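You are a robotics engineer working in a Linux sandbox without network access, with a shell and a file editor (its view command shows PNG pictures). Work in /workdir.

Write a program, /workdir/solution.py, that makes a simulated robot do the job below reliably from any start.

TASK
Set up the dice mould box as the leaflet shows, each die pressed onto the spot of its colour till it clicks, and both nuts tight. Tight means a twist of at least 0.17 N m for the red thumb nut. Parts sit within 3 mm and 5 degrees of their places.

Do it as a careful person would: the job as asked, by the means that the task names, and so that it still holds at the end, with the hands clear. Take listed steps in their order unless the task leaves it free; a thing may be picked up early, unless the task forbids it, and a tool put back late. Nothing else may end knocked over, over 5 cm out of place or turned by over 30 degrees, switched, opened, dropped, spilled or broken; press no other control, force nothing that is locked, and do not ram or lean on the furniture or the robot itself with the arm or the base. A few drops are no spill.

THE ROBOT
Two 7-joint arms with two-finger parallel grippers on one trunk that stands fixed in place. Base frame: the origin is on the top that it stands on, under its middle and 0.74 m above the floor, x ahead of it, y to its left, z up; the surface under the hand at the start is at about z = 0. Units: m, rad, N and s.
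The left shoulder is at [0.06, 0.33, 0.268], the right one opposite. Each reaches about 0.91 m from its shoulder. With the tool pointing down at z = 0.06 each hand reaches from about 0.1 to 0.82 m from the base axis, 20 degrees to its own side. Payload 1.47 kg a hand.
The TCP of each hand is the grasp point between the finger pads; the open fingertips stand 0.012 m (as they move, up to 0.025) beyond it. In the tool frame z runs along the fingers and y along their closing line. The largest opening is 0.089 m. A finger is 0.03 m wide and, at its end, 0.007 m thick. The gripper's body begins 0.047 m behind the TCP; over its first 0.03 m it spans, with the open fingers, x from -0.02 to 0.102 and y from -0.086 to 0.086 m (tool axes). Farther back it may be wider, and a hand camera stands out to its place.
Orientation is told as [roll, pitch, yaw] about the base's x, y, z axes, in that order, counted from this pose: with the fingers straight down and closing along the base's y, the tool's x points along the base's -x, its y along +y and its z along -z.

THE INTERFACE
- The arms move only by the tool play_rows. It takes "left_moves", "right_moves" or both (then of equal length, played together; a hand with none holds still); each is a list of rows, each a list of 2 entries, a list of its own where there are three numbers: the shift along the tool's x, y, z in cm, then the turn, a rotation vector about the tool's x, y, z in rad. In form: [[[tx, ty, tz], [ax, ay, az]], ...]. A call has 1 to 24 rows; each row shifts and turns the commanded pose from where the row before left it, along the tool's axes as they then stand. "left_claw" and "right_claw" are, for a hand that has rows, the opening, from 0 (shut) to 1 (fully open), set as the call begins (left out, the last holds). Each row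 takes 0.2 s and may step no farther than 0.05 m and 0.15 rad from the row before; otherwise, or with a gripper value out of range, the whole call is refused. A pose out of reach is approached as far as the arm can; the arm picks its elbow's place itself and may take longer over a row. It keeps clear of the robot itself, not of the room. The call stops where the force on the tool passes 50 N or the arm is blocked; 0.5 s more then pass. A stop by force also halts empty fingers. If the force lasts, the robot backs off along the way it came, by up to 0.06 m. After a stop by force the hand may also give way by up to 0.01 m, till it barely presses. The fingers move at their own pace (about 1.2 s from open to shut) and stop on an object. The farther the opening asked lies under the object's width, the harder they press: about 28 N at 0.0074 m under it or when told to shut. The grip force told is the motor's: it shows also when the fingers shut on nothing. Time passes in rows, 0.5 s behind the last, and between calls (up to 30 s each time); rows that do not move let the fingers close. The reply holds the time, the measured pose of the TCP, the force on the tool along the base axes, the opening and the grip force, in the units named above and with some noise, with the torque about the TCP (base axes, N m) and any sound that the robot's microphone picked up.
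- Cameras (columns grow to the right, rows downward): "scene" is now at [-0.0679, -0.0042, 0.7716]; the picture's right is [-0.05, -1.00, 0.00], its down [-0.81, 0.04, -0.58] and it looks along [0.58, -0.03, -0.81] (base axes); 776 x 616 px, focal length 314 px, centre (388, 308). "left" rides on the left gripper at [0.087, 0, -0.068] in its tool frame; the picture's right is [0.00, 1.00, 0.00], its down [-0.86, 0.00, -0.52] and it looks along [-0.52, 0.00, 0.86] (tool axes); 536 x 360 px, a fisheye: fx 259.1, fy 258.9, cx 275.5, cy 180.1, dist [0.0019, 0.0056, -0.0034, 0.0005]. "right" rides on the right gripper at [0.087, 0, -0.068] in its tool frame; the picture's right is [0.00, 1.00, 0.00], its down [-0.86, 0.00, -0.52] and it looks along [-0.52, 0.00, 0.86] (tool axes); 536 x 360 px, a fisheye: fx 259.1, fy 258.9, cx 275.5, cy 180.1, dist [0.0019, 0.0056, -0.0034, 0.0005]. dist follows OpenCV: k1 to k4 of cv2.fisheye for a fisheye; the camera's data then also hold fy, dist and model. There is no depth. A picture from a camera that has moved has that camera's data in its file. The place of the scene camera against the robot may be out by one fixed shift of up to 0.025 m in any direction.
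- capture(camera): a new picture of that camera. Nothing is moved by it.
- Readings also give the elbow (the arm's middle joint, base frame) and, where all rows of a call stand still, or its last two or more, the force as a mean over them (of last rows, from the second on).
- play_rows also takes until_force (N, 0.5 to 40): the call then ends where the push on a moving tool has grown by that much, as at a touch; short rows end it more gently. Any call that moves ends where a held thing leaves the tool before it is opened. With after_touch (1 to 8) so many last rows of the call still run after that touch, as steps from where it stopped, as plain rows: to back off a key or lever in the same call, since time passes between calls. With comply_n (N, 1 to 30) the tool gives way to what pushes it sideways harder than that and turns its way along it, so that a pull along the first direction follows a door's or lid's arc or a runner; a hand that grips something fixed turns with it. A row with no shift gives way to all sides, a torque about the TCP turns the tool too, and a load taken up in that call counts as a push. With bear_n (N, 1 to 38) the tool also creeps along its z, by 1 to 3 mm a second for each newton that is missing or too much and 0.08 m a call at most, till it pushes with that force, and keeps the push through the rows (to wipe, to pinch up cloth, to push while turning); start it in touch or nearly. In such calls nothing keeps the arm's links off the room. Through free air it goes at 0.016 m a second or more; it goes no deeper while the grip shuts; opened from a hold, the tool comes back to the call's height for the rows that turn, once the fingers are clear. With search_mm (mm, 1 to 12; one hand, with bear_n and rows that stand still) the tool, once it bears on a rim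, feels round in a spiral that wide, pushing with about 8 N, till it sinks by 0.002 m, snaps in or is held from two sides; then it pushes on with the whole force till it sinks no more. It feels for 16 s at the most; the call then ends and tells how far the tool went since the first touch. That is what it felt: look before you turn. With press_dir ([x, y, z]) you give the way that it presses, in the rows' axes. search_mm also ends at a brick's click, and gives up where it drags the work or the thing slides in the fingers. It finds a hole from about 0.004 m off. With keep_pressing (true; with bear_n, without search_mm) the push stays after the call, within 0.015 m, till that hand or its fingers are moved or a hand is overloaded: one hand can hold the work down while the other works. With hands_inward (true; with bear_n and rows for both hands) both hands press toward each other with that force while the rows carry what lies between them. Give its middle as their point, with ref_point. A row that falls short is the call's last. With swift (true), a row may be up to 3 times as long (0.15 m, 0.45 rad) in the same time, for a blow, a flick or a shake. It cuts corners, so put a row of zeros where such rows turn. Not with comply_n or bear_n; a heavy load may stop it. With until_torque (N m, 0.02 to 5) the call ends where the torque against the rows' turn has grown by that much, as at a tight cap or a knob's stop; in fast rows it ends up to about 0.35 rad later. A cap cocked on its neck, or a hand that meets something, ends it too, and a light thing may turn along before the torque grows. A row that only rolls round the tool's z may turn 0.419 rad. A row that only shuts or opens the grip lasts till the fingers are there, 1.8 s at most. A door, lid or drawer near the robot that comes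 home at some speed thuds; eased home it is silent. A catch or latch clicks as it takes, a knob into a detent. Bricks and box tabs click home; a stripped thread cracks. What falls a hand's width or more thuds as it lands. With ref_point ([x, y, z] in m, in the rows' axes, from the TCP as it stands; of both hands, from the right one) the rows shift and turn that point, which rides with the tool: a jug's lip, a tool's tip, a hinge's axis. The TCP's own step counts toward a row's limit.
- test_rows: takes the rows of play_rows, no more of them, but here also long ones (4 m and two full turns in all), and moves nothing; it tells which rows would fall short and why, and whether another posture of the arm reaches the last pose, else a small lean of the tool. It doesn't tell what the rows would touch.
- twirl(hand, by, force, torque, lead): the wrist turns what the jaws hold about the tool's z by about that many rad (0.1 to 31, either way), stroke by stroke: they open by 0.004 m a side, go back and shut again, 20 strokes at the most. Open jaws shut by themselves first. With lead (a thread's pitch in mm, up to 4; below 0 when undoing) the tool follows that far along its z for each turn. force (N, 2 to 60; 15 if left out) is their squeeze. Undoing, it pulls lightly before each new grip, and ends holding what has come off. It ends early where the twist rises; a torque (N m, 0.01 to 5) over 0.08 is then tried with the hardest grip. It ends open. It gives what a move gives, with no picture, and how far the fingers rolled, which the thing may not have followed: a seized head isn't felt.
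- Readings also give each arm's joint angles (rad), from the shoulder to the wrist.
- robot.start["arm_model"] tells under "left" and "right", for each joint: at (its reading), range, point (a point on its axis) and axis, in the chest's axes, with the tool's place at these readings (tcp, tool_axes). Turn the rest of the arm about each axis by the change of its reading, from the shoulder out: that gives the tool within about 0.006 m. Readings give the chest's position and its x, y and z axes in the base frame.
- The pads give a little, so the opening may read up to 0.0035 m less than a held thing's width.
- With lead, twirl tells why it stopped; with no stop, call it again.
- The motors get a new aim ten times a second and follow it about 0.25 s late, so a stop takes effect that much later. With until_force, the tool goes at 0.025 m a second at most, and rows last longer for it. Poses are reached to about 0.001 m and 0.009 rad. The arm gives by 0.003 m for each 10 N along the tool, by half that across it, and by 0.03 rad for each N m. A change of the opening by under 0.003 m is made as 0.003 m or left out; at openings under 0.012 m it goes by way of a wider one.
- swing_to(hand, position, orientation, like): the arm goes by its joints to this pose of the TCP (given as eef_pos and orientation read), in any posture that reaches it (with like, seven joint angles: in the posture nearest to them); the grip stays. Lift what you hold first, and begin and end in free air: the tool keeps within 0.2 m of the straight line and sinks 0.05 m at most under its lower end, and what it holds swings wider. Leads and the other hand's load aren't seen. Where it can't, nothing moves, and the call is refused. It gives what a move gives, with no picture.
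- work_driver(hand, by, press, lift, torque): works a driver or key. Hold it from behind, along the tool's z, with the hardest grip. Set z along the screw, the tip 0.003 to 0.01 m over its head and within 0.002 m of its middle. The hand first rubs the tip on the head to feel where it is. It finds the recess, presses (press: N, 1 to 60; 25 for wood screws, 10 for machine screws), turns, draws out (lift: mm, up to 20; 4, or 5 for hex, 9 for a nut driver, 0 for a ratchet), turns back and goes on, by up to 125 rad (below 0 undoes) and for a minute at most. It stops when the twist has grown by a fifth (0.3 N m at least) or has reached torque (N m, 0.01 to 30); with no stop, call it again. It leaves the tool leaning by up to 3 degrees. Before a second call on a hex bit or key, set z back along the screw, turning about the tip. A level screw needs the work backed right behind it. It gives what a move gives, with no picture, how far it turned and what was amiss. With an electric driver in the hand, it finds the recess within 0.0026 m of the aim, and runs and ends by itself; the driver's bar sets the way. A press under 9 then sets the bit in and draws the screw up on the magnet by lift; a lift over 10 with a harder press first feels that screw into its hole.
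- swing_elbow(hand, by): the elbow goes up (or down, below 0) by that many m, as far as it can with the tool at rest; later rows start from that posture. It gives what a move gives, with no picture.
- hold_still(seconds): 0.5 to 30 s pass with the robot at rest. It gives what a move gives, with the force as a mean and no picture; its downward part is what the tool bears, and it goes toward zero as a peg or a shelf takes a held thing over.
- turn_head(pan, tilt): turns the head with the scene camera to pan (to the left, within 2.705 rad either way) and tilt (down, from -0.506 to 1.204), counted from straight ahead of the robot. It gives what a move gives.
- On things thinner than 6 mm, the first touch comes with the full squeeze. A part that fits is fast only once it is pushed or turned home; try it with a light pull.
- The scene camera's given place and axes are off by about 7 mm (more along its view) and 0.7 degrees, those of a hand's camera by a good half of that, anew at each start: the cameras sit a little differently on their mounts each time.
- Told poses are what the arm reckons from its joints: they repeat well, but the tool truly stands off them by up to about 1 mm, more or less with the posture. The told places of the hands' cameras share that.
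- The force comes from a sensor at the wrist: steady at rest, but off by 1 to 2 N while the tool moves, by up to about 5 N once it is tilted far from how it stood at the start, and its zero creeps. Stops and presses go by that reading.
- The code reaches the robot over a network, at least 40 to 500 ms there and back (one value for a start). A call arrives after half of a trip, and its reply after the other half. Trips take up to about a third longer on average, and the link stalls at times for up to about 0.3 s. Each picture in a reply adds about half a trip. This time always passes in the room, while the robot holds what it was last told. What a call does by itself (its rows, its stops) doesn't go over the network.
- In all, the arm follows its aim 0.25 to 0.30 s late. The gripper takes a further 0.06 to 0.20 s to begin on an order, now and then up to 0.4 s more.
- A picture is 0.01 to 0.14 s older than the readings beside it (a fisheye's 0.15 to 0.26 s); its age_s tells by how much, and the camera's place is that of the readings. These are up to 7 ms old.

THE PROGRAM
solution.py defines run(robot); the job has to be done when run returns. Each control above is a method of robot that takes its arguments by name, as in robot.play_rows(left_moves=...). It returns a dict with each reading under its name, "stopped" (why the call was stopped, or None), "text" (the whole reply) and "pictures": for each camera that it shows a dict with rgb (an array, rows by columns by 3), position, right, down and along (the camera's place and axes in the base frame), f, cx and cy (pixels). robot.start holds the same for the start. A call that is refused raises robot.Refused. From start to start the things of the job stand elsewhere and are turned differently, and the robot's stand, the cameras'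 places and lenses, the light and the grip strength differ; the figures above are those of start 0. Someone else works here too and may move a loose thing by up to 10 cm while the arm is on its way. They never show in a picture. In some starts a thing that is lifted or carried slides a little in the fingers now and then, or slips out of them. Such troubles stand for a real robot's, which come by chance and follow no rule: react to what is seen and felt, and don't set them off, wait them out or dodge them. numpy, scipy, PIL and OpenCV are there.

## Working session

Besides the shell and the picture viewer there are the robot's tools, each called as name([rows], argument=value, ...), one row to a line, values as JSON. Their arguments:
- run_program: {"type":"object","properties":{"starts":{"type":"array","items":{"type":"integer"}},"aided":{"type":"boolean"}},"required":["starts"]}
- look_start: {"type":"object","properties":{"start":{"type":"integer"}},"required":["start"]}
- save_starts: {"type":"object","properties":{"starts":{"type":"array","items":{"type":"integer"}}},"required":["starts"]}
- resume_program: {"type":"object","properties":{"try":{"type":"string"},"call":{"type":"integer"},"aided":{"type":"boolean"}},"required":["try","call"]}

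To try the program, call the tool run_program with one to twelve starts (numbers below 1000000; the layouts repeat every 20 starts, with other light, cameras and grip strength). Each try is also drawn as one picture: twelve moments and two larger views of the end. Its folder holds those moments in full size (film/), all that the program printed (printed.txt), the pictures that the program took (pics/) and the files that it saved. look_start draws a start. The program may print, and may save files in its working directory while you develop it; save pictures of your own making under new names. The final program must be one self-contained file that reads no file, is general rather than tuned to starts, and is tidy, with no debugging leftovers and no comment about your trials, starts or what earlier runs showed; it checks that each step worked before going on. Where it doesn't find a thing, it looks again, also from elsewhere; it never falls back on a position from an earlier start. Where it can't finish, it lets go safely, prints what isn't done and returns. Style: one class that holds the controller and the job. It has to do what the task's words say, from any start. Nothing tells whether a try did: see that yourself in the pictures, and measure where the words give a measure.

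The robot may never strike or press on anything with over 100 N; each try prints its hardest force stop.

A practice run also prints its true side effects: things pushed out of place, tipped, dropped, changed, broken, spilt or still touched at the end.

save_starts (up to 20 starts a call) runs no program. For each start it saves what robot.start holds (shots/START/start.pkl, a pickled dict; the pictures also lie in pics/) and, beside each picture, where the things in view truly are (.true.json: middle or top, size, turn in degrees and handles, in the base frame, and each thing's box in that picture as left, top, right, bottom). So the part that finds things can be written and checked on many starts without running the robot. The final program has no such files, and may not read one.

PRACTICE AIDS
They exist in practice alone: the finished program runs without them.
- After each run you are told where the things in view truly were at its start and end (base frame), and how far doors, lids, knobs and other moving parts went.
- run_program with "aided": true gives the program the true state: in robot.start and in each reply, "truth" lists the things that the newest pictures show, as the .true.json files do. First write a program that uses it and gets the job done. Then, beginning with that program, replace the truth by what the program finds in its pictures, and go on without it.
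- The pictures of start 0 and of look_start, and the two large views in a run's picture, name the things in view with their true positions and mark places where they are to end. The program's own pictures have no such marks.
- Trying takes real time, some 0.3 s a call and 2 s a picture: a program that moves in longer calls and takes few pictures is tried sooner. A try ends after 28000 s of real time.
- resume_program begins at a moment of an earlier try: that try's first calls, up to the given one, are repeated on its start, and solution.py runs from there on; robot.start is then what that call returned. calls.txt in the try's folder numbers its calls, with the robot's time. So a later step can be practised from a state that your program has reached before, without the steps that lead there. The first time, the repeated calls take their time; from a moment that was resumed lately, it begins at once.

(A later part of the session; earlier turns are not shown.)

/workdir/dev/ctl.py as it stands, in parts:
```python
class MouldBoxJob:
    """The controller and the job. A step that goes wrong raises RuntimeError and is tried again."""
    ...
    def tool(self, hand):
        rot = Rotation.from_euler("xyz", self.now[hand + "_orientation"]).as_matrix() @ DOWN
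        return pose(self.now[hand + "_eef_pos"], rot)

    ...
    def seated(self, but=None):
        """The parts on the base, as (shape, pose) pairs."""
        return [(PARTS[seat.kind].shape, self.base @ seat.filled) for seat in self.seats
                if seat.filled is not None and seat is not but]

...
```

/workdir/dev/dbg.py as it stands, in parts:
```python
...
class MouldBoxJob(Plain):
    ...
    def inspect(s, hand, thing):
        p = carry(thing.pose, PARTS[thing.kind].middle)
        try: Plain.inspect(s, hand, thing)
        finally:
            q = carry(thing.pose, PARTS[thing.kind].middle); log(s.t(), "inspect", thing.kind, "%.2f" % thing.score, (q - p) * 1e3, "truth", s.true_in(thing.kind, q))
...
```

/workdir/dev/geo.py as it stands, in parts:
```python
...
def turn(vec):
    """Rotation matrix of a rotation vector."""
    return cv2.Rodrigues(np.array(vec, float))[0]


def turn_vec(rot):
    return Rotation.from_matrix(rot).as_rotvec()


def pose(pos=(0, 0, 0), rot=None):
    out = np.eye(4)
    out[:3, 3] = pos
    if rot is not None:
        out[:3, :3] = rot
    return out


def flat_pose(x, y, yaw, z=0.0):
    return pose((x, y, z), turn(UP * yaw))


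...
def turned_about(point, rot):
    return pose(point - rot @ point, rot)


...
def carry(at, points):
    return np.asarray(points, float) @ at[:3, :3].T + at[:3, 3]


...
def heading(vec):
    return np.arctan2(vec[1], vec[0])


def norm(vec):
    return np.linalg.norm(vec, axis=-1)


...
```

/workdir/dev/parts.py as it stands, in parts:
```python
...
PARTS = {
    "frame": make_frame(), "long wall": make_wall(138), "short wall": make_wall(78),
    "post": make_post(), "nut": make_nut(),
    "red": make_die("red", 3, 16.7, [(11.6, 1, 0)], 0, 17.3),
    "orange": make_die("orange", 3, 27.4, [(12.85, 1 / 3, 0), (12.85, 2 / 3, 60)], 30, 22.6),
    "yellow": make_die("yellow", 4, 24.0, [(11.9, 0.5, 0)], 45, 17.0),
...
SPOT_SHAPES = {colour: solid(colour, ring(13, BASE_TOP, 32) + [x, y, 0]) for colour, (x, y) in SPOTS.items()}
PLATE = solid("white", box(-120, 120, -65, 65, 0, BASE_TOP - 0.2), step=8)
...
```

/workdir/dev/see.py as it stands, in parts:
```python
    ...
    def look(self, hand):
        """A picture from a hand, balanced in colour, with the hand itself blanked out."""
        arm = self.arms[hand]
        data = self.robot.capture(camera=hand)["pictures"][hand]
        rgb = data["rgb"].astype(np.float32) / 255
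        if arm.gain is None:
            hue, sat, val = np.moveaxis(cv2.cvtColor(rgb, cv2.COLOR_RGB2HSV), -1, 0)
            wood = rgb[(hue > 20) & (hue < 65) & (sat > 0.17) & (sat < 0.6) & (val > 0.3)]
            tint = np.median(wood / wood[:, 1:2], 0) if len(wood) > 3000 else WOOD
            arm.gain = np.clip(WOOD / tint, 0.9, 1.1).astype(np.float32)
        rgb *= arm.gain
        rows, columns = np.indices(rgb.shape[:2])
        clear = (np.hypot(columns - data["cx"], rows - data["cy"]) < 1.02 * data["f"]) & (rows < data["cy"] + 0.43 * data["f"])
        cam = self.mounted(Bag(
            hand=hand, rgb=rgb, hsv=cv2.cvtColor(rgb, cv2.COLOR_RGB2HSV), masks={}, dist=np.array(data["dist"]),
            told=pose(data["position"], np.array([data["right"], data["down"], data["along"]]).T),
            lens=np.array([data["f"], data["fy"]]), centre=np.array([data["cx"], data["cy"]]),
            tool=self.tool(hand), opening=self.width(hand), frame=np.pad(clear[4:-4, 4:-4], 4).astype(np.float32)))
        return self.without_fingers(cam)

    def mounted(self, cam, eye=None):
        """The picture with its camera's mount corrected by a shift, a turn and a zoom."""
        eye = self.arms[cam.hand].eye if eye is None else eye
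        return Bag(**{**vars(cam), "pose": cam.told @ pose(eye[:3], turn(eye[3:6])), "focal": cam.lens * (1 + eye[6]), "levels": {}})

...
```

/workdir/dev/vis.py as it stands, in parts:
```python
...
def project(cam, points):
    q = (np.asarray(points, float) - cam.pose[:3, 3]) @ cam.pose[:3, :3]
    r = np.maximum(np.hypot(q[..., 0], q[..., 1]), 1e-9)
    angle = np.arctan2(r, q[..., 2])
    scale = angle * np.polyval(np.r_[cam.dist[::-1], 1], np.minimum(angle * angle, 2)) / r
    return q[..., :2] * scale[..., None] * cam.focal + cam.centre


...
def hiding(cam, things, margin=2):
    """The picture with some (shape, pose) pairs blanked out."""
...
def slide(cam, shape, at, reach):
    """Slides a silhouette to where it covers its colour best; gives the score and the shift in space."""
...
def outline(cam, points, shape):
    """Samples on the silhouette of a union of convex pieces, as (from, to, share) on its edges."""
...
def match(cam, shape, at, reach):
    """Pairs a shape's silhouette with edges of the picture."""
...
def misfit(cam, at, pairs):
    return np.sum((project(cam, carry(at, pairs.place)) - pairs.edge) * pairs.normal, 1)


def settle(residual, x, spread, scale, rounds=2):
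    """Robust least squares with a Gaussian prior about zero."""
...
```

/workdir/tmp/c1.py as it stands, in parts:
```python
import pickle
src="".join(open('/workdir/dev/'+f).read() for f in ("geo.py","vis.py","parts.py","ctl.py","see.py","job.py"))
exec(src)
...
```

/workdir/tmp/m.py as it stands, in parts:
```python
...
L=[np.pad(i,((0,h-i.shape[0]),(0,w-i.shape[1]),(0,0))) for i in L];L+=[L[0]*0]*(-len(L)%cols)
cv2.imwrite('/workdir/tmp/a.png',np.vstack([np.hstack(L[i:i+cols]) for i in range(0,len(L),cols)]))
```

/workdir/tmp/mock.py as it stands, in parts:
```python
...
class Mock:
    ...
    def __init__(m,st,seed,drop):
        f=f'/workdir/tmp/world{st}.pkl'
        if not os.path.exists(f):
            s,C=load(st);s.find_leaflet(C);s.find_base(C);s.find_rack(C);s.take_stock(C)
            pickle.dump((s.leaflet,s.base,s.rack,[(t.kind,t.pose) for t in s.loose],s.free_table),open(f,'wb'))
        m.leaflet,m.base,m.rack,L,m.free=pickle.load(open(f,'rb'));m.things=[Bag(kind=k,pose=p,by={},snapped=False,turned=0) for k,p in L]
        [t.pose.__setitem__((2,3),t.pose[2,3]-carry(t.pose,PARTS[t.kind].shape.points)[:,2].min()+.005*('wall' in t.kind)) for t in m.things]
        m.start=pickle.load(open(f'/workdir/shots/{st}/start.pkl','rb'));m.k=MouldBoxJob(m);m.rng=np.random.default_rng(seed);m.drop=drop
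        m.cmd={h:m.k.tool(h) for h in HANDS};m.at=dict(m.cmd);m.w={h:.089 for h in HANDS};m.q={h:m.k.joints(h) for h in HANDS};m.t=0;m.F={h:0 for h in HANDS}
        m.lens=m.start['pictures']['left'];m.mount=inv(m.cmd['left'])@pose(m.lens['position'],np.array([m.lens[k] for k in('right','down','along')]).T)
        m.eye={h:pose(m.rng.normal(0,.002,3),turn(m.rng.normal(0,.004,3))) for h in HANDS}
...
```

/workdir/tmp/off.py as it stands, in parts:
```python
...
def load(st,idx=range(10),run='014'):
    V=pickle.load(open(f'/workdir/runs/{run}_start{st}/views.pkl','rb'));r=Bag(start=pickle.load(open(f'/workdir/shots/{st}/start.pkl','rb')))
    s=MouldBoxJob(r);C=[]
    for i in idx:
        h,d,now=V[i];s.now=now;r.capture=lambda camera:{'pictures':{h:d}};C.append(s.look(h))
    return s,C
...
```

```bash
cd /workdir; export OMP_NUM_THREADS=1 OPENBLAS_NUM_THREADS=1; cat > tmp/ld.py <<'EOF'
import pickle,json,time,sys,glob,copy
exec("".join(open('/workdir/dev/'+f).read() for f in ("geo.py","vis.py","parts.py","ctl.py","see.py","job.py")))
np.set_printoptions(precision=1,suppress=True,linewidth=190)
class Run:
    def __init__(s,name):
        s.name=name; s.V={}
        for f in sorted(glob.glob(f'/workdir/runs/{name}/views*.pkl')):
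            with open(f,'rb') as fh:
                while True:
                    try: v=pickle.load(fh)
                    except EOFError: break
                    s.V[v[0]]=v
        st=int(name.split('start')[1].split('_')[0])%20
        s.robot=Bag(start=pickle.load(open(f'/workdir/shots/{st}/start.pkl','rb')))
        s.job=MouldBoxJob(s.robot)
    def restore(s,n):
        _,h,d,now,state,truth=s.V[n]; j=s.job; state=copy.deepcopy(state)
        j.now=now; j.arms=state['arms']; j.steps=state['steps']; j.seats=[x for st in j.steps for x in st]
        j.base,j.leaflet,j.rack=state['base'],state['leaflet'],state['rack']
        j.loose=state['loose']
        for t in j.loose: t.rests=PARTS[t.kind].rests[t.ri] if t.ri is not None and t.ri<len(PARTS[t.kind].rests) else PARTS[t.kind].rests[0]
        s.truth=truth; return j
    def arm(s,n):
        _,h,d,now,state,truth=s.V[n]; j=s.job; j.now=now
        d=dict(d); d['rgb']=cv2.imdecode(d['rgb'],1)
        j.robot=Bag(capture=lambda camera:{**now,'pictures':{h:d}}); return h
    def cam(s,n):
        c=s.job.look(s.arm(n)); c.n=n; return c
    def true(s,n,name):
        return [t for t in s.V[n][5] or () if all(w in t['name'] for w in name.split())]
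    def pics(s,word):
        """picture numbers that precede log lines with a word"""
        out=[];last=0
        for l in open(f'/workdir/runs/{s.name}/log.txt'):
            w=l.split()
            if len(w)>3 and w[2]=='pic': last=int(w[3])
            elif len(w)>2 and w[2]==word: out.append((last,l.strip()))
        return out
def over(cam,things,k=1,crop=None):
    im=(cv2.resize(cam.rgb**.8*(.6+.4*cam.clear[...,None]),None,fx=k,fy=k,interpolation=cv2.INTER_CUBIC).clip(0,1)*255).astype('uint8')
    for sh,T in things:
        P=carry(T,sh.points);a,b,t=outline(cam,P,sh)
        for p in ((project(cam,P[a]+t*(P[b]-P[a]))+.5)*k-.5)[::2 if k==1 else 1]:
            i,j=int(round(p[1])),int(round(p[0]))
            if 0<=i<im.shape[0] and 0<=j<im.shape[1]: im[i,j]=(255,0,255)
    if crop is not None:
        c=project(cam,crop[0]);r=crop[1];x,y=int(np.clip(c[0],r,536-r)),int(np.clip(c[1],r,360-r))
        im=im[(y-r)*k:(y+r)*k,(x-r)*k:(x+r)*k]
    return np.ascontiguousarray(im)
def label(im,t):
    cv2.putText(im,t,(3,12),0,0.42,(0,0,0),3);cv2.putText(im,t,(3,12),0,0.42,(255,255,255),1);return im
def sheet(L,cols,f='/workdir/tmp/a.png'):
    h=max(i.shape[0] for i in L);w=max(i.shape[1] for i in L)
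    L=[np.pad(i,((0,h-i.shape[0]),(0,w-i.shape[1]),(0,0))) for i in L];L+=[L[0]*0]*(-len(L)%cols)
    cv2.imwrite(f,np.vstack([np.hstack(L[i:i+cols]) for i in range(0,len(L),cols)])[...,::-1])
def xyy(T): return None if T is None else np.r_[T[:2,3]*1e3,np.degrees(heading(T[:3,0]))]
EOF
cat > tmp/u1.py <<'EOF'
exec(open('/workdir/tmp/ld.py').read())
r=Run('015_start11'); print(len(r.V)); print(r.true(25,'base')); print(r.true(30,'green'))
for n in ('0','5','11','18'):
    r=Run('015_start'+n)
    for p,l in r.pics('eye'): print(p,l)
    print([ (t['centre'],t.get('turn')) for t in r.true(12,'base')])
r=Run('015_start11')
L=[]
for p,l in r.pics('base')[1:8]:
    j=r.restore(p); c=r.cam(p); print(p,l)
    L.append(label(over(c,[(s,j.base) for s in [PLATE,*SPOT_SHAPES.values()]]),str(p)))
sheet(L[:4]+L[4:5]+L[6:],3)
EOF
python tmp/u1.py
```

```text
114
[{'name': 'mould base', 'centre': [0.552, -0.134, 0.044], 'size': [0.24, 0.13, 0.088], 'yaw': -35.0, 'tilt': 0, 'foot_top_z': [0.0, 0.088]}]
[{'name': 'green ten-sided die', 'centre': [0.601, -0.147, 0.033], 'size': [0.022, 0.023, 0.037], 'yaw': -90.0, 'tilt': 0, 'foot_top_z': [0.014, 0.052]}]
16 38   56.0   eye left 6 [-3.6  2.2 -2.1 -1.5 -1.1  7.3 -2.4] [525.4  10.1   0. ] -150.1720608556628
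22 52   79.7   eye right 6 [ -3.2  -4.5   5.3   0.6  10.1 -10.2  -1. ] [525.4  10.1   0. ] -149.3548404876276
[([0.526, 0.01, 0.044], None)]
16 38   61.2   eye left 6 [ 0.5  2.1 -4.3  3.5 -4.6 -1.7 -3.9] [528.1 -32.9   0. ] -14.992206106818294
22 52   89.0   eye right 6 [ 2.   0.4 -0.7 -2.6 -6.3  3.8 -1.1] [528.2 -33.3   0. ] -15.146649642365945
[([0.528, -0.033, 0.044], None)]
16 38   54.8   eye left 6 [ -0.3  -2.5  -9.1   0.7   7.5 -14.7   0. ] [ 552.4 -133.7    0. ] -33.974790747982404
22 52   79.0   eye right 6 [-1.4 -5.5 -5.4 -5.  -1.9 -5.5  0.1] [ 552.9 -134.6    0. ] -34.61915669230387
[([0.552, -0.134, 0.044], None)]
16 38   55.6   eye left 6 [ -0.1  -2.7  -1.7  -9.8  12.4 -10.8  -2.7] [479.1 205.4   0. ] 158.0679702932873
22 51   79.3   eye right 6 [  4.   -1.4   0.7 -10.8 -14.   13.    0.5] [480.2 205.8   0. ] 156.6031615303976
[([0.479, 0.205, 0.044], None)]
28 90  159.0     base True 0.67 [-0.7 -1.3 -0. ] -9.3
32 134  226.6     base True 0.77 [ 0.5  1.2 -0. ] 10.4
36 171  295.4     base True 0.72 [-2.4  0.8 -0. ] -0.1
40 208  370.9     base True 0.72 [-2.7  1.3 -0. ] 10.7
44 251  441.7     base True 0.34 [-1.8  0.5 -0. ] 24.5
55 296  503.4   base True 0.66 [ 0.6  1.  -0. ] -35.0
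60 332  576.2     base True 0.72 [ 0.4 -1.3 -0. ] 11.6
```

View /workdir/tmp/a.png

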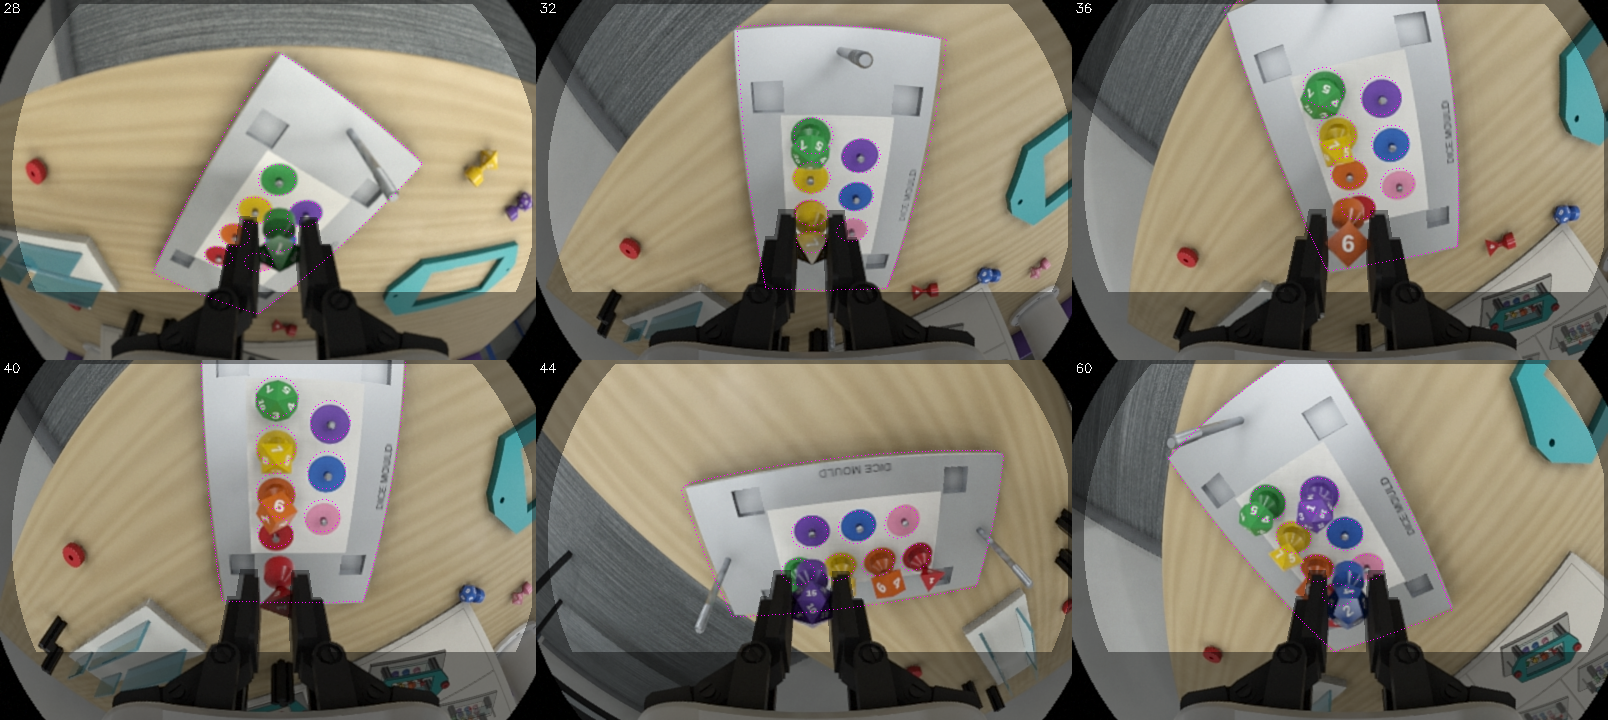

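```bash
cd /workdir; export OMP_NUM_THREADS=1 OPENBLAS_NUM_THREADS=1; cat > tmp/u2.py <<'EOF'
exec(open('/workdir/tmp/ld.py').read())
for name in ('015_start11','015_start5'):
  r=Run(name); ref={}
  rows=[]
  for n in list(r.V)[:64]:
    _,h,d,now,state,truth=r.V[n]; r.job.now=now
    told=pose(d["position"], np.array([d["right"], d["down"], d["along"]]).T)
    rel=inv(r.job.tool(h))@told
    rows.append((n,h,rel,d.get('age_s'),inv(state['arms'][h].aim)@r.job.tool(h)))
  for h in HANDS:
    P=np.median([x[2] for x in rows if x[1]==h],0)
    for n,hh,rel,age,e in rows:
      if hh==h and (n<45) and (name[-1]=='1' or n<17): print(n,h,age,(rel[:3,3]-P[:3,3])*1e3,turn_vec(rel[:3,:3]@P[:3,:3].T)*1e3,'aim err',e[:3,3]*1e3,turn_vec(e[:3,:3])*1e3)
EOF
python tmp/u2.py
```

```text
1 left 0.163 [ 0.1  0.2 -0.1] [ 0.5  0.2 -1. ] aim err [-0.4  0.3 -0.2] [ 0.5 -3.1 -1.3]
2 left 0.173 [-0.1 -0.4  0. ] [-0.4  0.8 -0. ] aim err [-0.1  0.1  0.2] [ 2.  -2.  -2.2]
3 left 0.175 [ 0.4  0.  -0.1] [-0.6 -1.   0.2] aim err [-0.6 -0.4  0. ] [ 2.7  1.9 -1.9]
4 left 0.153 [-0.   0.   0.2] [-1.  -1.4 -0.3] aim err [-0.4 -0.1  0.4] [-0.   7.   3.2]
5 left 0.179 [ 0.  -0.1 -0.2] [-0.8  1.6 -0.7] aim err [-0.  -0.3 -0.1] [-0.  -2.  -1.5]
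11 left 0.18 [-0.1  0.1  0.9] [-0.9 -1.5  1.1] aim err [ 0.6  0.  -0.4] [ 2.  -3.  -3.9]
12 left 0.157 [-0.  -0.   0.1] [ 1.6 -0.5 -0.6] aim err [-0.7  0.2  0.5] [-6.   3.2  0.4]
13 left 0.15 [-0.6 -0.3 -0.3] [ 0.2 -1.4 -1.4] aim err [0.  0.3 0.2] [-2.   2.   0.1]
14 left 0.152 [0.1 0.  0. ] [0.8 0.3 1. ] aim err [-0.2 -0.3  0.1] [-1.  -2.  -3.7]
15 left 0.17 [-0.   0.2  0.1] [0.8 0.7 0.7] aim err [-0.1 -0.8  0.3] [ 0.  -3.1  0.2]
16 left 0.163 [0.1 0.  0.5] [-1.1 -0.6  0.7] aim err [ 0.3 -0.  -0.2] [ 2.   2.  -4.1]
26 left 0.164 [0.  0.1 0.2] [-0.3  0.5  0.3] aim err [-0.5 -0.1 -0. ] [-0.8 -3.1 -1. ]
31 left 0.167 [-0.  -0.1 -0.2] [-0.8  1.5  0.5] aim err [ 1.1 -1.6  0.1] [-1.1 -3.5 -3.5]
32 left 0.172 [-0.1 -0.3 -0.4] [ 0.2  1.3 -1.1] aim err [ 0.9 -0.7  1.9] [ 3. -4. -1.]
35 left 0.159 [-0.6 -0.3  0.4] [ 0.9 -1.3  0.7] aim err [ 0.5 -0.2 -0.2] [-2.3 -0.7  0.1]
36 left 0.167 [-0.2 -0.6  0.1] [ 1.6 -0.5 -1.4] aim err [ 0.4  0.1 -0.5] [-0.  -0.6  0.5]
39 left 0.18 [ 0.  -0.2  0.1] [-1.1  0.  -0.1] aim err [ 0.2 -0.1  0. ] [ 5.1  2.  -1.4]
40 left 0.162 [-0.1  0.2 -0.1] [ 0.7 -0.9 -0.2] aim err [ 0.7  0.2 -0.2] [3.  1.3 2.2]
43 left 0.165 [ 0.2  0.  -0.1] [-1.  -0.1  0.8] aim err [-0.1 -0.4 -0.1] [1.4 1.6 2.2]
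44 left 0.161 [ 0.3 -0.3  0.1] [ 0.4 -0.8 -0.2] aim err [-0.   1.1  0.2] [-5.   0.5 -5.9]
6 right 0.231 [ 0.1  0.  -0. ] [0.3 0.9 0.5] aim err [-0.3  0.3  0.3] [ 3.2 -4.1 -3.3]
7 right 0.209 [ 0.3 -0.2  0.6] [-0.2 -1.  -0.6] aim err [ 0.4 -0.4 -0.8] [2.  2.  0.2]
8 right 0.217 [0.2 0.1 0.1] [ 0.1 -0.8 -0.1] aim err [-0.1  0.  -0.2] [-3.6 -0.1 -3.8]
9 right 0.218 [ 0.2  0.3 -0.2] [-0.1 -0.1  0.4] aim err [-0.7  0.2  0.3] [-2.   0.  -0.2]
10 right 0.211 [ 0.2 -0.   0.2] [ 0.2 -0.7 -0.7] aim err [0.  0.1 0.1] [2.  4.  1.5]
17 right 0.228 [-0.2 -0.2  0. ] [-0.2  0.5 -0.3] aim err [ 0.7 -0.4  0.3] [-5.   0.  -3.4]
18 right 0.212 [0.  0.1 0.1] [-0.3  0.1 -0.1] aim err [ 0.3 -0.6  0. ] [1.  3.6 2. ]
19 right 0.229 [-0.2  0.   0.4] [ 0.4 -1.6  0.1] aim err [-0.4 -0.3 -0.3] [-3.   4.   1.8]
20 right 0.221 [ 0.1 -0.2  0. ] [-0.9  0.   1.6] aim err [ 0.7  0.5 -0.4] [ 0.8  1.  -3.3]
21 right 0.235 [-0.   0.2  0. ] [-0.2 -0.1 -0.8] aim err [ 0.1 -0.3 -0.1] [0.  4.  0.6]
22 right 0.238 [0.  0.  0.1] [ 0.1 -0.8 -0. ] aim err [-0.2  0.1 -0.5] [-2.   2.  -4.4]
23 right 0.234 [0.2 0.1 0. ] [ 0.5 -0.4  0.5] aim err [-0.5 -0.3  0.8] [ 2.8 -0.   0.4]
24 right 0.209 [-0.1  0.  -0.3] [-0.2  1.6  0.7] aim err [-0.1 -0.   0.4] [-0.8 -4.   1.6]
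25 right 0.232 [0.1 0.3 0.1] [ 0.5 -1.3 -0.7] aim err [-0.3 -0.1  0.7] [-0.8  2.7  1.3]
27 right 0.225 [-0.   0.2 -0.1] [0.6 0.1 0.7] aim err [-0.1  0.2  1.7] [-2.7 -5.1  3.3]
28 right 0.214 [-0.2  0.1  0. ] [0.4 1.1 0.2] aim err [0.6 0.6 2.1] [-4.  -6.   3.2]
29 right 0.22 [-0.1  0.1 -0.2] [-0.6  1.2 -0. ] aim err [-0.6  0.1 -0.7] [ 6.5 -0.   4.7]
30 right 0.23 [-0.3 -0.3  0.1] [-1.  -1.4  0.1] aim err [-0.1  0.5 -0.7] [ 0.5 -0.5  1.6]
33 right 0.219 [ 0.1 -0.  -0.2] [0.8 1.1 0.4] aim err [-0.5  0.5  2.3] [ -1.8 -11.    0.2]
34 right 0.213 [-0.  -0.2 -0.1] [ 0.1 -0.6  0.1] aim err [1.  1.5 0.1] [-0.8  0.8  1.3]
37 right 0.235 [ 0.1 -0.1 -0.2] [-1.5  0.1 -0.7] aim err [-0.3 -1.6  1.1] [ 8.3 -5.  -0.1]
38 right 0.209 [-0.4 -0.3 -0.1] [-1.2 -0.1 -0.5] aim err [0. 0. 0.] [0. 0. 0.]
41 right 0.211 [ 0.1 -0.1 -0.3] [1.6 0.4 0.6] aim err [ 0.7  1.1 -0.2] [-4.   5.  -4.3]
42 right 0.229 [-0.1  0.2  0.4] [ 0.8  0.6 -0.9] aim err [-0.8  0.2 -0.2] [-0.3 -0.9  1.1]
1 left 0.217 [-0.3  0.2 -0.1] [ 0.3  0.9 -0.9] aim err [0.1 0.8 0.6] [ 3.5 -0.1 -1.3]
2 left 0.213 [-0.  0. -0.] [ 0.6  0.6 -0. ] aim err [-0.2 -0.5  0.2] [-2.   0.  -0.2]
3 left 0.203 [-0.  -0.3 -0.1] [ 0.5  0.3 -0.4] aim err [-0.  -0.2 -0. ] [-1.  -3.1 -2.8]
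4 left 0.219 [-0.3  0.3 -0.4] [-0.7  0.1  0.4] aim err [ 0.3 -0.6  0.2] [ 2.   4.  -1.8]
5 left 0.21 [0.4 0.1 0.1] [ 1.3 -0.6  1.9] aim err [0.6 0.2 0.2] [-3.  -5.  -0.5]
11 left 0.214 [-0.7  0.1 -0.1] [ 0.1  1.9 -0.8] aim err [ 1.4 -0.2 -0. ] [ 2.  -2.  -1.9]
12 left 0.224 [ 0.1 -0.3  0.2] [ 0.2 -0.  -1.6] aim err [ 0.3 -0.6 -0.2] [1.  4.4 1. ]
13 left 0.229 [ 0.1  0.3 -0.2] [ 1.6  1.3 -0.3] aim err [-0.5 -0.8  0.4] [-1.  -0.   1.1]
14 left 0.201 [ 0.2 -0.   0. ] [ 0.1  0.1 -0.2] aim err [ 0.7 -0.6 -0.4] [-2.  -4.   0.1]
15 left 0.214 [-0.2  0.4  0.2] [ 0.9 -0.3  2.5] aim err [ 0.6  0.6 -0.4] [ 0.  -2.4  1.3]
16 left 0.219 [ 0.3 -0.2 -0.1] [-0.3 -1.7  0.5] aim err [-0.2  0.8  0.3] [5.  2.  2.9]
6 right 0.204 [-0.5  0.  -0. ] [-0.3  2.3 -0.5] aim err [ 0.1  0.2 -0.1] [-0.5 -3.1  1.3]
7 right 0.191 [0.1 0.1 0.1] [0.1 0.3 0.9] aim err [-0.1 -0.5 -0.1] [ 2.  -0.  -3.8]
8 right 0.197 [0.1 0.2 0.1] [ 0.  -0.5  0.1] aim err [-0.3  0.6 -0.5] [-0.  -0.1  0. ]
9 right 0.203 [-0.2  0.2  0.2] [ 0.4 -2.1  0.1] aim err [0.2 0.1 0. ] [-2.  -0.   1.8]
10 right 0.191 [0.1 0.5 0.3] [-2.3  1.8 -1.2] aim err [ 0.6 -0.1 -0.2] [ 2.  -2.   1.5]
```

```bash
cd /workdir; export OMP_NUM_THREADS=1 OPENBLAS_NUM_THREADS=1; cat > tmp/u3.py <<'EOF'
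exec(open('/workdir/tmp/ld.py').read())
L=[]
for name in ('015_start11','015_start5','015_start0'):
  r=Run(name)
  for p,l in r.pics('base')[1:]:
    j=r.restore(p)
    if not any(a.load for a in j.arms.values()): continue
    c=r.cam(p)
    covers=j.seated()+[(PARTS[a.load.kind].shape,j.tool(h)@a.load.hold) for h,a in j.arms.items() if a.load]
    c2=hiding(c,covers); t=r.true(p,'base')[0]
    print(name,p,'truth',np.array(t['centre'][:2])*1e3,t['yaw'],'prior',xyy(j.base))
    for tag,marks,sp in (('spots',list(SPOT_SHAPES.values()),(2,2,0,0,0,.02)),('plate',[PLATE],(2,2,0,0,0,.02)),('both6',[PLATE,*SPOT_SHAPES.values()],(2,2,2,.02,.02,.02))):
        f=fit([c2],marks,j.base,sp,reaches=(9,6,3,2)); print('   ',tag,'%.2f'%f.score,xyy(f.pose),f.x*1e3)
    if p in (44,28) and name[-1]=='1': L.append(over(c2,[(s,f.pose) for s in [PLATE,*SPOT_SHAPES.values()]],2)[:600,150:1072])
sheet(L,2)
EOF
python tmp/u3.py
```

```text
015_start11 28 truth [ 552. -134.] -35.0 prior [ 553.1 -134.2  -34.2]
    spots 0.91 [ 553.6 -135.7  -34.4] [ 1.2 -0.9 -0.  -0.   0.  -3.5]
    plate 0.77 [ 552.3 -135.5  -34.8] [ 0.1 -1.5 -0.   0.  -0.  -9.4]
    both6 0.94 [ 552.1 -135.5  -34.8] [-0.1 -1.6 -1.8 -0.6  8.2 -9.5]
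015_start11 32 truth [ 552. -134.] -35.0 prior [ 552.4 -135.5  -34.8]
    spots 0.97 [ 553.  -134.4  -33.9] [-0.1  1.3  0.  -0.   0.  14.8]
    plate 0.73 [ 552.8 -134.2  -34.2] [-0.4  1.3 -0.   0.  -0.  10.4]
    both6 0.91 [ 552.7 -134.1  -34. ] [-0.5  1.3 -0.9  7.9  5.2 13.3]
015_start11 36 truth [ 549. -134.] -35.0 prior [ 552.9 -134.3  -34.2]
    spots 0.98 [ 550.4 -133.4  -33.8] [-2.5 -0.7  0.   0.   0.   6.8]
    plate 0.59 [ 551.1 -134.   -34.3] [-1.6 -0.8 -0.   0.  -0.  -2.1]
    both6 0.92 [ 549.8 -132.8  -33.8] [-3.4 -0.5 -1.8  8.7  7.3  6. ]
015_start11 40 truth [ 547. -132.] -35.0 prior [ 550.5 -133.5  -34.2]
    spots 0.97 [ 547.7 -132.1  -33.6] [-3.  -0.4  0.  -0.   0.  10.5]
    plate 0.62 [ 548.1 -132.9  -33.8] [-2.2 -0.9 -0.   0.  -0.   6.6]
    both6 0.92 [ 547.3 -131.9  -33.6] [-3.5 -0.5 -1.5  8.4  7.1  9.7]
015_start11 44 truth [ 547. -132.] -35.0 prior [ 547.7 -132.2  -33.6]
    spots 0.95 [ 545.3 -132.4  -33.5] [-1.9 -1.5 -0.   0.  -0.   1. ]
    plate 0.59 [ 548.6 -130.2  -33.3] [-0.3  2.1  0.   0.   0.   4.1]
    both6 0.56 [ 547.  -128.7  -33.3] [ -2.5   2.5  -3.2 -19.6   0.2   4.3]
015_start11 60 truth [ 547. -132.] -35.0 prior [ 546.5 -130.7  -34.2]
    spots 0.97 [ 546.9 -132.1  -33.6] [ 1.1 -0.9 -0.   0.   0.  10.4]
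    plate 0.69 [ 546.  -131.4  -33.5] [-0.1 -0.9 -0.  -0.   0.  11.8]
    both6 0.86 [ 546.6 -131.5  -33.4] [ 0.5 -0.6 -1.3  4.5  6.4 12.7]
015_start5 37 truth [528. -33.] -15.0 prior [528.2 -33.  -15. ]
    spots 0.98 [528.2 -32.6 -14.9] [-0.2  0.4  0.  -0.   0.   1.4]
    plate 0.77 [527.2 -31.8 -14.8] [-1.3  0.9 -0.   0.  -0.   4. ]
    both6 0.93 [527.  -32.1 -14.9] [-1.4  0.6 -1.4  2.9  7.   2.2]
015_start0 27 truth [526.  10.] -150.0 prior [ 525.4    9.9 -149.3]
    spots 0.97 [ 525.8    9.9 -150.2] [ -0.4   0.2  -0.    0.   -0.  -16.4]
    plate 0.58 [ 523.4   11.2 -150.1] [  1.1  -2.1  -0.   -0.    0.  -14.4]
    both6 0.64 [ 525.1   11.4 -150.5] [ -0.5  -1.4  -2.2   8.9   0.5 -21.5]
015_start0 31 truth [526.  10.] -150.0 prior [ 525.9    9.9 -150.2]
    spots 0.93 [ 525.6   11.1 -150.3] [-0.4 -1.2 -0.   0.   0.  -1. ]
    plate 0.58 [ 527.6   10.7 -150.3] [-1.9  0.2 -0.  -0.   0.  -2. ]
    both6 0.90 [ 524.6   10.7 -150.2] [ 0.7 -1.3 -2.7  4.7 -5.8  0.4]
```

View /workdir/tmp/a.png

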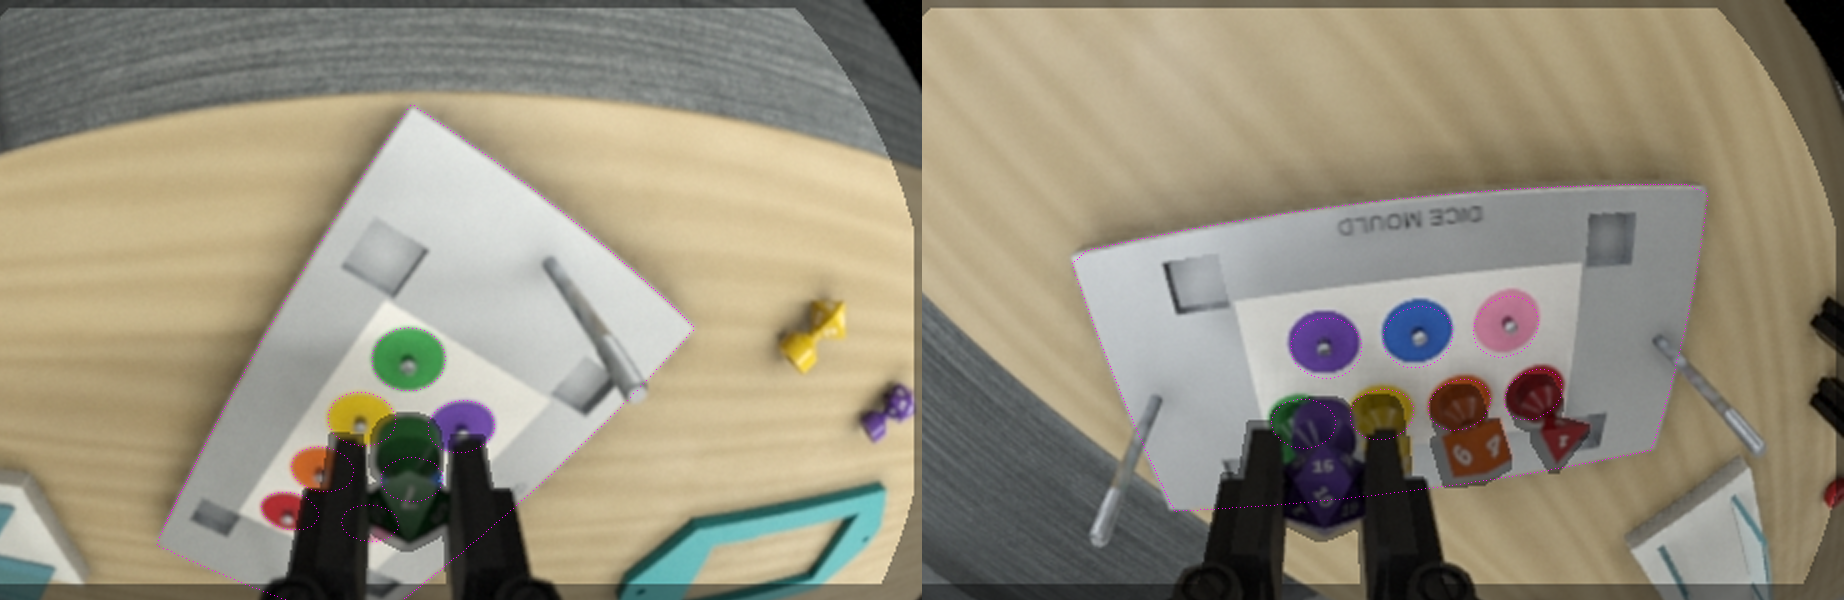

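```bash
cd /workdir; export OMP_NUM_THREADS=1 OPENBLAS_NUM_THREADS=1; cat > tmp/u4.py <<'EOF'
exec(open('/workdir/tmp/ld.py').read())
def calib(j,cams,base0,sway=0.25,tilt=0.0):
    spots=list(SPOT_SHAPES.values()); C=[];V=[]
    for cam in cams:
        shift=np.median([slide(cam,spot,base0,30)[1] for spot in spots],0)
        f=fit([cam],spots,pose(shift)@base0,(8,8,8,.02,.02,.08),reaches=(9,6,4,3,2))
        if f.score>.5 and f.seen>.4:
            C.append(cam);V.append(Bag(**{k:np.vstack([getattr(p,k) for p in f.pairs]) for k in ('place','normal','edge')}))
    base=lambda x: base0@flat_pose(x[7],x[8],x[9],x[10])
    def res(x):
        sw=x[11:].reshape(-1,6)
        return np.concatenate([misfit(j.mounted(c,x[:7]),pose(s[:3])@turned_about(c.tool[:3,3],turn(s[3:]))@base(x),v) for c,v,s in zip(C,V,sw)])
    sp=np.r_[[.01]*3,[.02]*3,.005,.03,.03,.1,.4*MM,([sway*MM]*3+[max(tilt,1e-6)]*3)*len(C)];x=np.zeros(len(sp))
    for sc in (20,5,1.5,.8): x=settle(res,x,sp,sc)
    return x,base(x),[c.n for c in C],np.sqrt(np.median(res(x)**2))
for st in (0,5,11,18):
    r=Run('015_start%d'%st); j=r.restore(11); b0=j.base; print(st,r.true(12,'base')[0]['centre'],r.true(12,'base')[0]['yaw'])
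    for h,far,near in (('left',range(1,6),range(11,17)),('right',range(6,11),range(17,23))):
        for idx,sw,tl in ((list(near),.25,0),(list(far)+list(near),.25,0),(list(far)+list(near),.4,.002)):
            cams=[r.cam(n) for n in idx]
            x,b,used,rms=calib(j,cams,b0,sw,tl)
            print('  ',h,len(used),'eye',x[:7]*1e3,'base',np.round(xyy(b),2).tolist(),'z %.1f rms %.2f'%(x[10]*1e3,rms),'sway',(x[11:].reshape(-1,6).std(0)*1e3).round(2).tolist())
EOF
python tmp/u4.py
```

```text
0 [0.526, 0.01, 0.044] -150.0
   left 6 eye [-3.6  2.2 -2.1 -1.5 -1.1  7.3 -2.4] base [525.37, 10.07, -150.17] z -0.2 rms 0.09 sway [0.2, 0.24, 0.2, 0.0, 0.0, 0.0]
   left 10 eye [-3.4  2.2 -2.  -1.5 -1.3  3.7 -2.8] base [525.3, 10.0, -149.99] z -0.2 rms 0.09 sway [0.18, 0.25, 0.23, 0.0, 0.0, 0.0]
   left 10 eye [-3.3  2.1 -2.1 -2.1 -1.5  3.2 -2.9] base [525.37, 10.01, -149.95] z -0.1 rms 0.08 sway [0.13, 0.15, 0.24, 0.98, 0.49, 0.59]
   right 6 eye [ -3.2  -4.5   5.3   0.6  10.2 -10.4  -1. ] base [525.42, 10.05, -149.34] z 0.1 rms 0.09 sway [0.24, 0.22, 0.16, 0.0, 0.0, 0.0]
   right 10 eye [-3.5 -5.   6.5 -0.8 10.2 -2.6 -5.4] base [525.39, 10.19, -149.78] z -0.2 rms 0.09 sway [0.27, 0.23, 0.16, 0.0, 0.0, 0.0]
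   right 10 eye [-3.1 -4.7  6.  -0.1  8.5 -2.6 -4. ] base [525.45, 10.17, -149.8] z -0.0 rms 0.09 sway [0.17, 0.16, 0.2, 0.76, 0.74, 0.94]
5 [0.528, -0.033, 0.044] -15.0
   left 6 eye [ 0.5  2.1 -4.3  3.5 -4.6 -1.7 -3.9] base [528.08, -32.89, -14.99] z 0.2 rms 0.09 sway [0.15, 0.12, 0.07, 0.0, 0.0, 0.0]
   left 10 eye [ 0.7  2.4 -5.1  4.8 -6.2  1.3 -0.1] base [528.13, -32.86, -15.19] z 0.2 rms 0.10 sway [0.13, 0.12, 0.08, 0.0, 0.0, 0.0]
   left 10 eye [ 0.9  2.  -4.5  3.2 -7.2  0.8 -2.5] base [528.14, -32.81, -15.18] z 0.1 rms 0.09 sway [0.1, 0.08, 0.1, 0.7, 0.34, 0.68]
   right 6 eye [ 2.   0.4 -0.7 -2.6 -6.3  3.8 -1.1] base [528.22, -33.26, -15.15] z 0.1 rms 0.08 sway [0.08, 0.06, 0.08, 0.0, 0.0, 0.0]
   right 10 eye [ 1.8  0.1  0.2 -3.3 -4.7  2.1 -4.7] base [528.25, -33.23, -15.03] z -0.0 rms 0.09 sway [0.08, 0.13, 0.11, 0.0, 0.0, 0.0]
   right 10 eye [ 1.9  0.1  0.1 -3.6 -5.2  2.3 -4.6] base [528.23, -33.21, -15.05] z 0.0 rms 0.08 sway [0.06, 0.07, 0.09, 0.6, 0.29, 0.53]
11 [0.552, -0.134, 0.044] -35.0
   left 6 eye [ -0.3  -2.5  -9.1   0.7   7.5 -14.7   0. ] base [552.39, -133.67, -33.97] z -0.2 rms 0.09 sway [0.29, 0.3, 0.28, 0.0, 0.0, 0.0]
   left 10 eye [ 1.7 -2.1 -8.   3.2 -5.5  0.6 -3.5] base [552.63, -133.66, -35.06] z -0.5 rms 0.10 sway [0.37, 0.26, 0.2, 0.0, 0.0, 0.0]
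   left 10 eye [ 1.1 -2.  -8.8  3.2 -3.   0.9 -1.1] base [552.59, -133.65, -35.04] z -0.2 rms 0.10 sway [0.23, 0.2, 0.28, 0.75, 1.02, 0.88]
   right 6 eye [-1.4 -5.5 -5.4 -5.  -2.  -5.3  0.1] base [552.88, -134.6, -34.63] z 0.1 rms 0.13 sway [0.39, 0.34, 0.18, 0.0, 0.0, 0.0]
   right 10 eye [-1.9 -4.8 -4.6 -1.3 -0.5 -0.9 -3.5] base [552.91, -134.52, -34.83] z 0.1 rms 0.15 sway [0.39, 0.27, 0.16, 0.0, 0.0, 0.0]
   right 10 eye [-1.6 -4.6 -4.3 -0.3 -1.5 -1.5 -4.6] base [552.94, -134.51, -34.8] z 0.0 rms 0.15 sway [0.26, 0.2, 0.15, 0.92, 1.23, 0.67]
18 [0.479, 0.205, 0.044] 157.0
   left 6 eye [ -0.1  -2.7  -1.7  -9.8  12.4 -10.8  -2.7] base [479.13, 205.42, 158.07] z -0.0 rms 0.08 sway [0.06, 0.09, 0.25, 0.0, 0.0, 0.0]
   left 11 eye [  1.3  -2.5  -1.2 -10.2   2.3   1.5  -5.9] base [479.11, 205.81, 157.2] z 0.2 rms 0.10 sway [0.25, 0.34, 0.24, 0.0, 0.0, 0.0]
   left 11 eye [ 1.  -2.5 -1.4 -9.4  3.5  2.2 -4.7] base [479.15, 205.64, 157.17] z 0.0 rms 0.08 sway [0.12, 0.13, 0.26, 0.76, 1.17, 1.0]
   right 6 eye [  4.   -1.4   0.7 -10.8 -14.1  13.2   0.5] base [480.15, 205.79, 156.59] z -0.4 rms 0.13 sway [0.58, 0.44, 0.26, 0.0, 0.0, 0.0]
   right 9 eye [ 3.  -1.2  0.7 -9.9 -7.2  6.3  0.5] base [480.25, 205.72, 157.1] z -0.3 rms 0.14 sway [0.54, 0.35, 0.21, 0.0, 0.0, 0.0]
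   right 9 eye [ 2.6 -0.7  1.2 -8.1 -4.9  4.5 -2.4] base [480.24, 205.69, 157.25] z -0.1 rms 0.12 sway [0.38, 0.28, 0.25, 0.92, 1.54, 1.09]
```

```bash
cd /workdir; export OMP_NUM_THREADS=1 OPENBLAS_NUM_THREADS=1; cat > tmp/u5.py <<'EOF'
src=open('/workdir/tmp/u4.py').read().split('for st in')[0]; exec(src)
L=[]
for st in (0,5,11,18):
    r=Run('015_start%d'%st); j=r.restore(11); b0=j.base
    out={}
    for h,far,near in (('left',range(1,6),range(11,17)),('right',range(6,11),range(17,23))):
        cams=[r.cam(n) for n in list(far)+list(near)]
        x,b,used,rms=calib(j,cams,b0,.4,.002); j.arms[h].eye=x[:7]
        for n in near:
            c=r.cam(n); f=fit([c],list(SPOT_SHAPES.values()),b,(1,1,.3,.002,.002,.005))
            p=match(c,PLATE,f.pose,4); m=misfit(c,f.pose,p)
            scale=norm(carry(f.pose,p.place)-c.pose[:3,3])/259*1e3
            for pl,e in zip(p.place*1e3,m*scale):
                key=('end' if abs(pl[0])>119.9 else 'side','top' if pl[2]>13.8 else 'bottom' if pl[2]<.1 else 'vert')
                out.setdefault(key,[]).append(e)
            if st in(0,11) and n in (12,14,18): L.append(over(c,[(PLATE,f.pose)],1))
    print(st,{k:(len(v),np.percentile(v,[10,50,90]).round(2).tolist()) for k,v in sorted(out.items()) if k[1]!='vert'})
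sheet(L,3)
EOF
python tmp/u5.py
```

```text
0 {('end', 'bottom'): (1, [1.56, 1.56, 1.56]), ('end', 'top'): (1387, [0.34, 0.72, 1.08]), ('side', 'bottom'): (693, [0.38, 0.88, 1.31]), ('side', 'top'): (2470, [0.51, 0.73, 1.01])}
5 {('end', 'bottom'): (1, [1.16, 1.16, 1.16]), ('end', 'top'): (1383, [0.31, 0.62, 0.96]), ('side', 'bottom'): (279, [0.54, 0.83, 1.1]), ('side', 'top'): (2896, [0.36, 0.62, 0.85])}
11 {('end', 'bottom'): (1, [1.69, 1.69, 1.69]), ('end', 'top'): (1291, [0.05, 0.51, 0.87]), ('side', 'bottom'): (664, [0.3, 0.82, 1.49]), ('side', 'top'): (2413, [0.19, 0.46, 0.8])}
18 {('end', 'top'): (1335, [0.09, 0.63, 0.97]), ('side', 'bottom'): (511, [0.56, 1.29, 1.65]), ('side', 'top'): (2556, [0.34, 0.6, 0.88])}
```

```bash
cd /workdir; export OMP_NUM_THREADS=1 OPENBLAS_NUM_THREADS=1; cat > tmp/u6.py <<'EOF'
exec(open('/workdir/tmp/ld.py').read())
L=[]
for name in ('015_start0','015_start11','015_start5','015_start18'):
    r=Run(name)
    for p,l in r.pics('inspect'):
        j=r.restore(p); h=r.arm(p); kind=l.split()[3]
        thing=min((t for t in j.loose if t.kind==kind),key=lambda t:-t.score)
        t0=time.time()
        try: j.inspect(h,thing)
        except RuntimeError as e: print(e)
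        q=carry(thing.pose,PARTS[kind].middle); t=r.true(p,kind)
        print(name,p,kind,'%.2f'%thing.score,(np.array(t[0]['centre'])-q)*1e3 if t else '','%.1fs'%(time.time()-t0))
        L.append(label(over(r.cam(p),[(PARTS[kind].shape,thing.pose)],2,(q,50)),'%s %d %.2f'%(name[9:],p,thing.score)))
sheet(L,8)
EOF
python tmp/u6.py
```

```text
015_start0 23 green 0.83 [ 0.8 -0.8 -0.6] 0.1s
015_start0 24 green 0.89 [ 0.4 -1.4 -0.6] 0.1s
015_start0 28 yellow 0.47 [-0.4 -6.6 -0.8] 0.1s
015_start11 23 green 0.84 [-1.8  1.7 -0.3] 0.1s
015_start11 24 green 0.73 [-0.5  1.6 -0.6] 0.1s
015_start11 27 green 0.78 [-1.4  1.   0.3] 0.0s
015_start11 29 yellow 0.77 [-1.4  0.8 -1. ] 0.1s
015_start11 33 orange 0.72 [-3.   1.4 -1.5] 0.1s
015_start11 37 red 0.53 [-1.4 -1.  -1.6] 0.1s
015_start11 41 purple 0.78  0.1s
015_start11 45 blue 0.57 [-1.5  0.6  0.6] 0.1s
015_start11 56 blue 0.62 [-1.5  0.4  0.6] 0.1s
015_start11 57 blue 0.73 [-1.1  0.1  0.5] 0.1s
the green part is not where it was
015_start5 23 green 0.00 [-31.5  68.6  -0.7] 0.1s
015_start5 34 green 0.81 [ 0.1  0.6 -0.3] 0.1s
```

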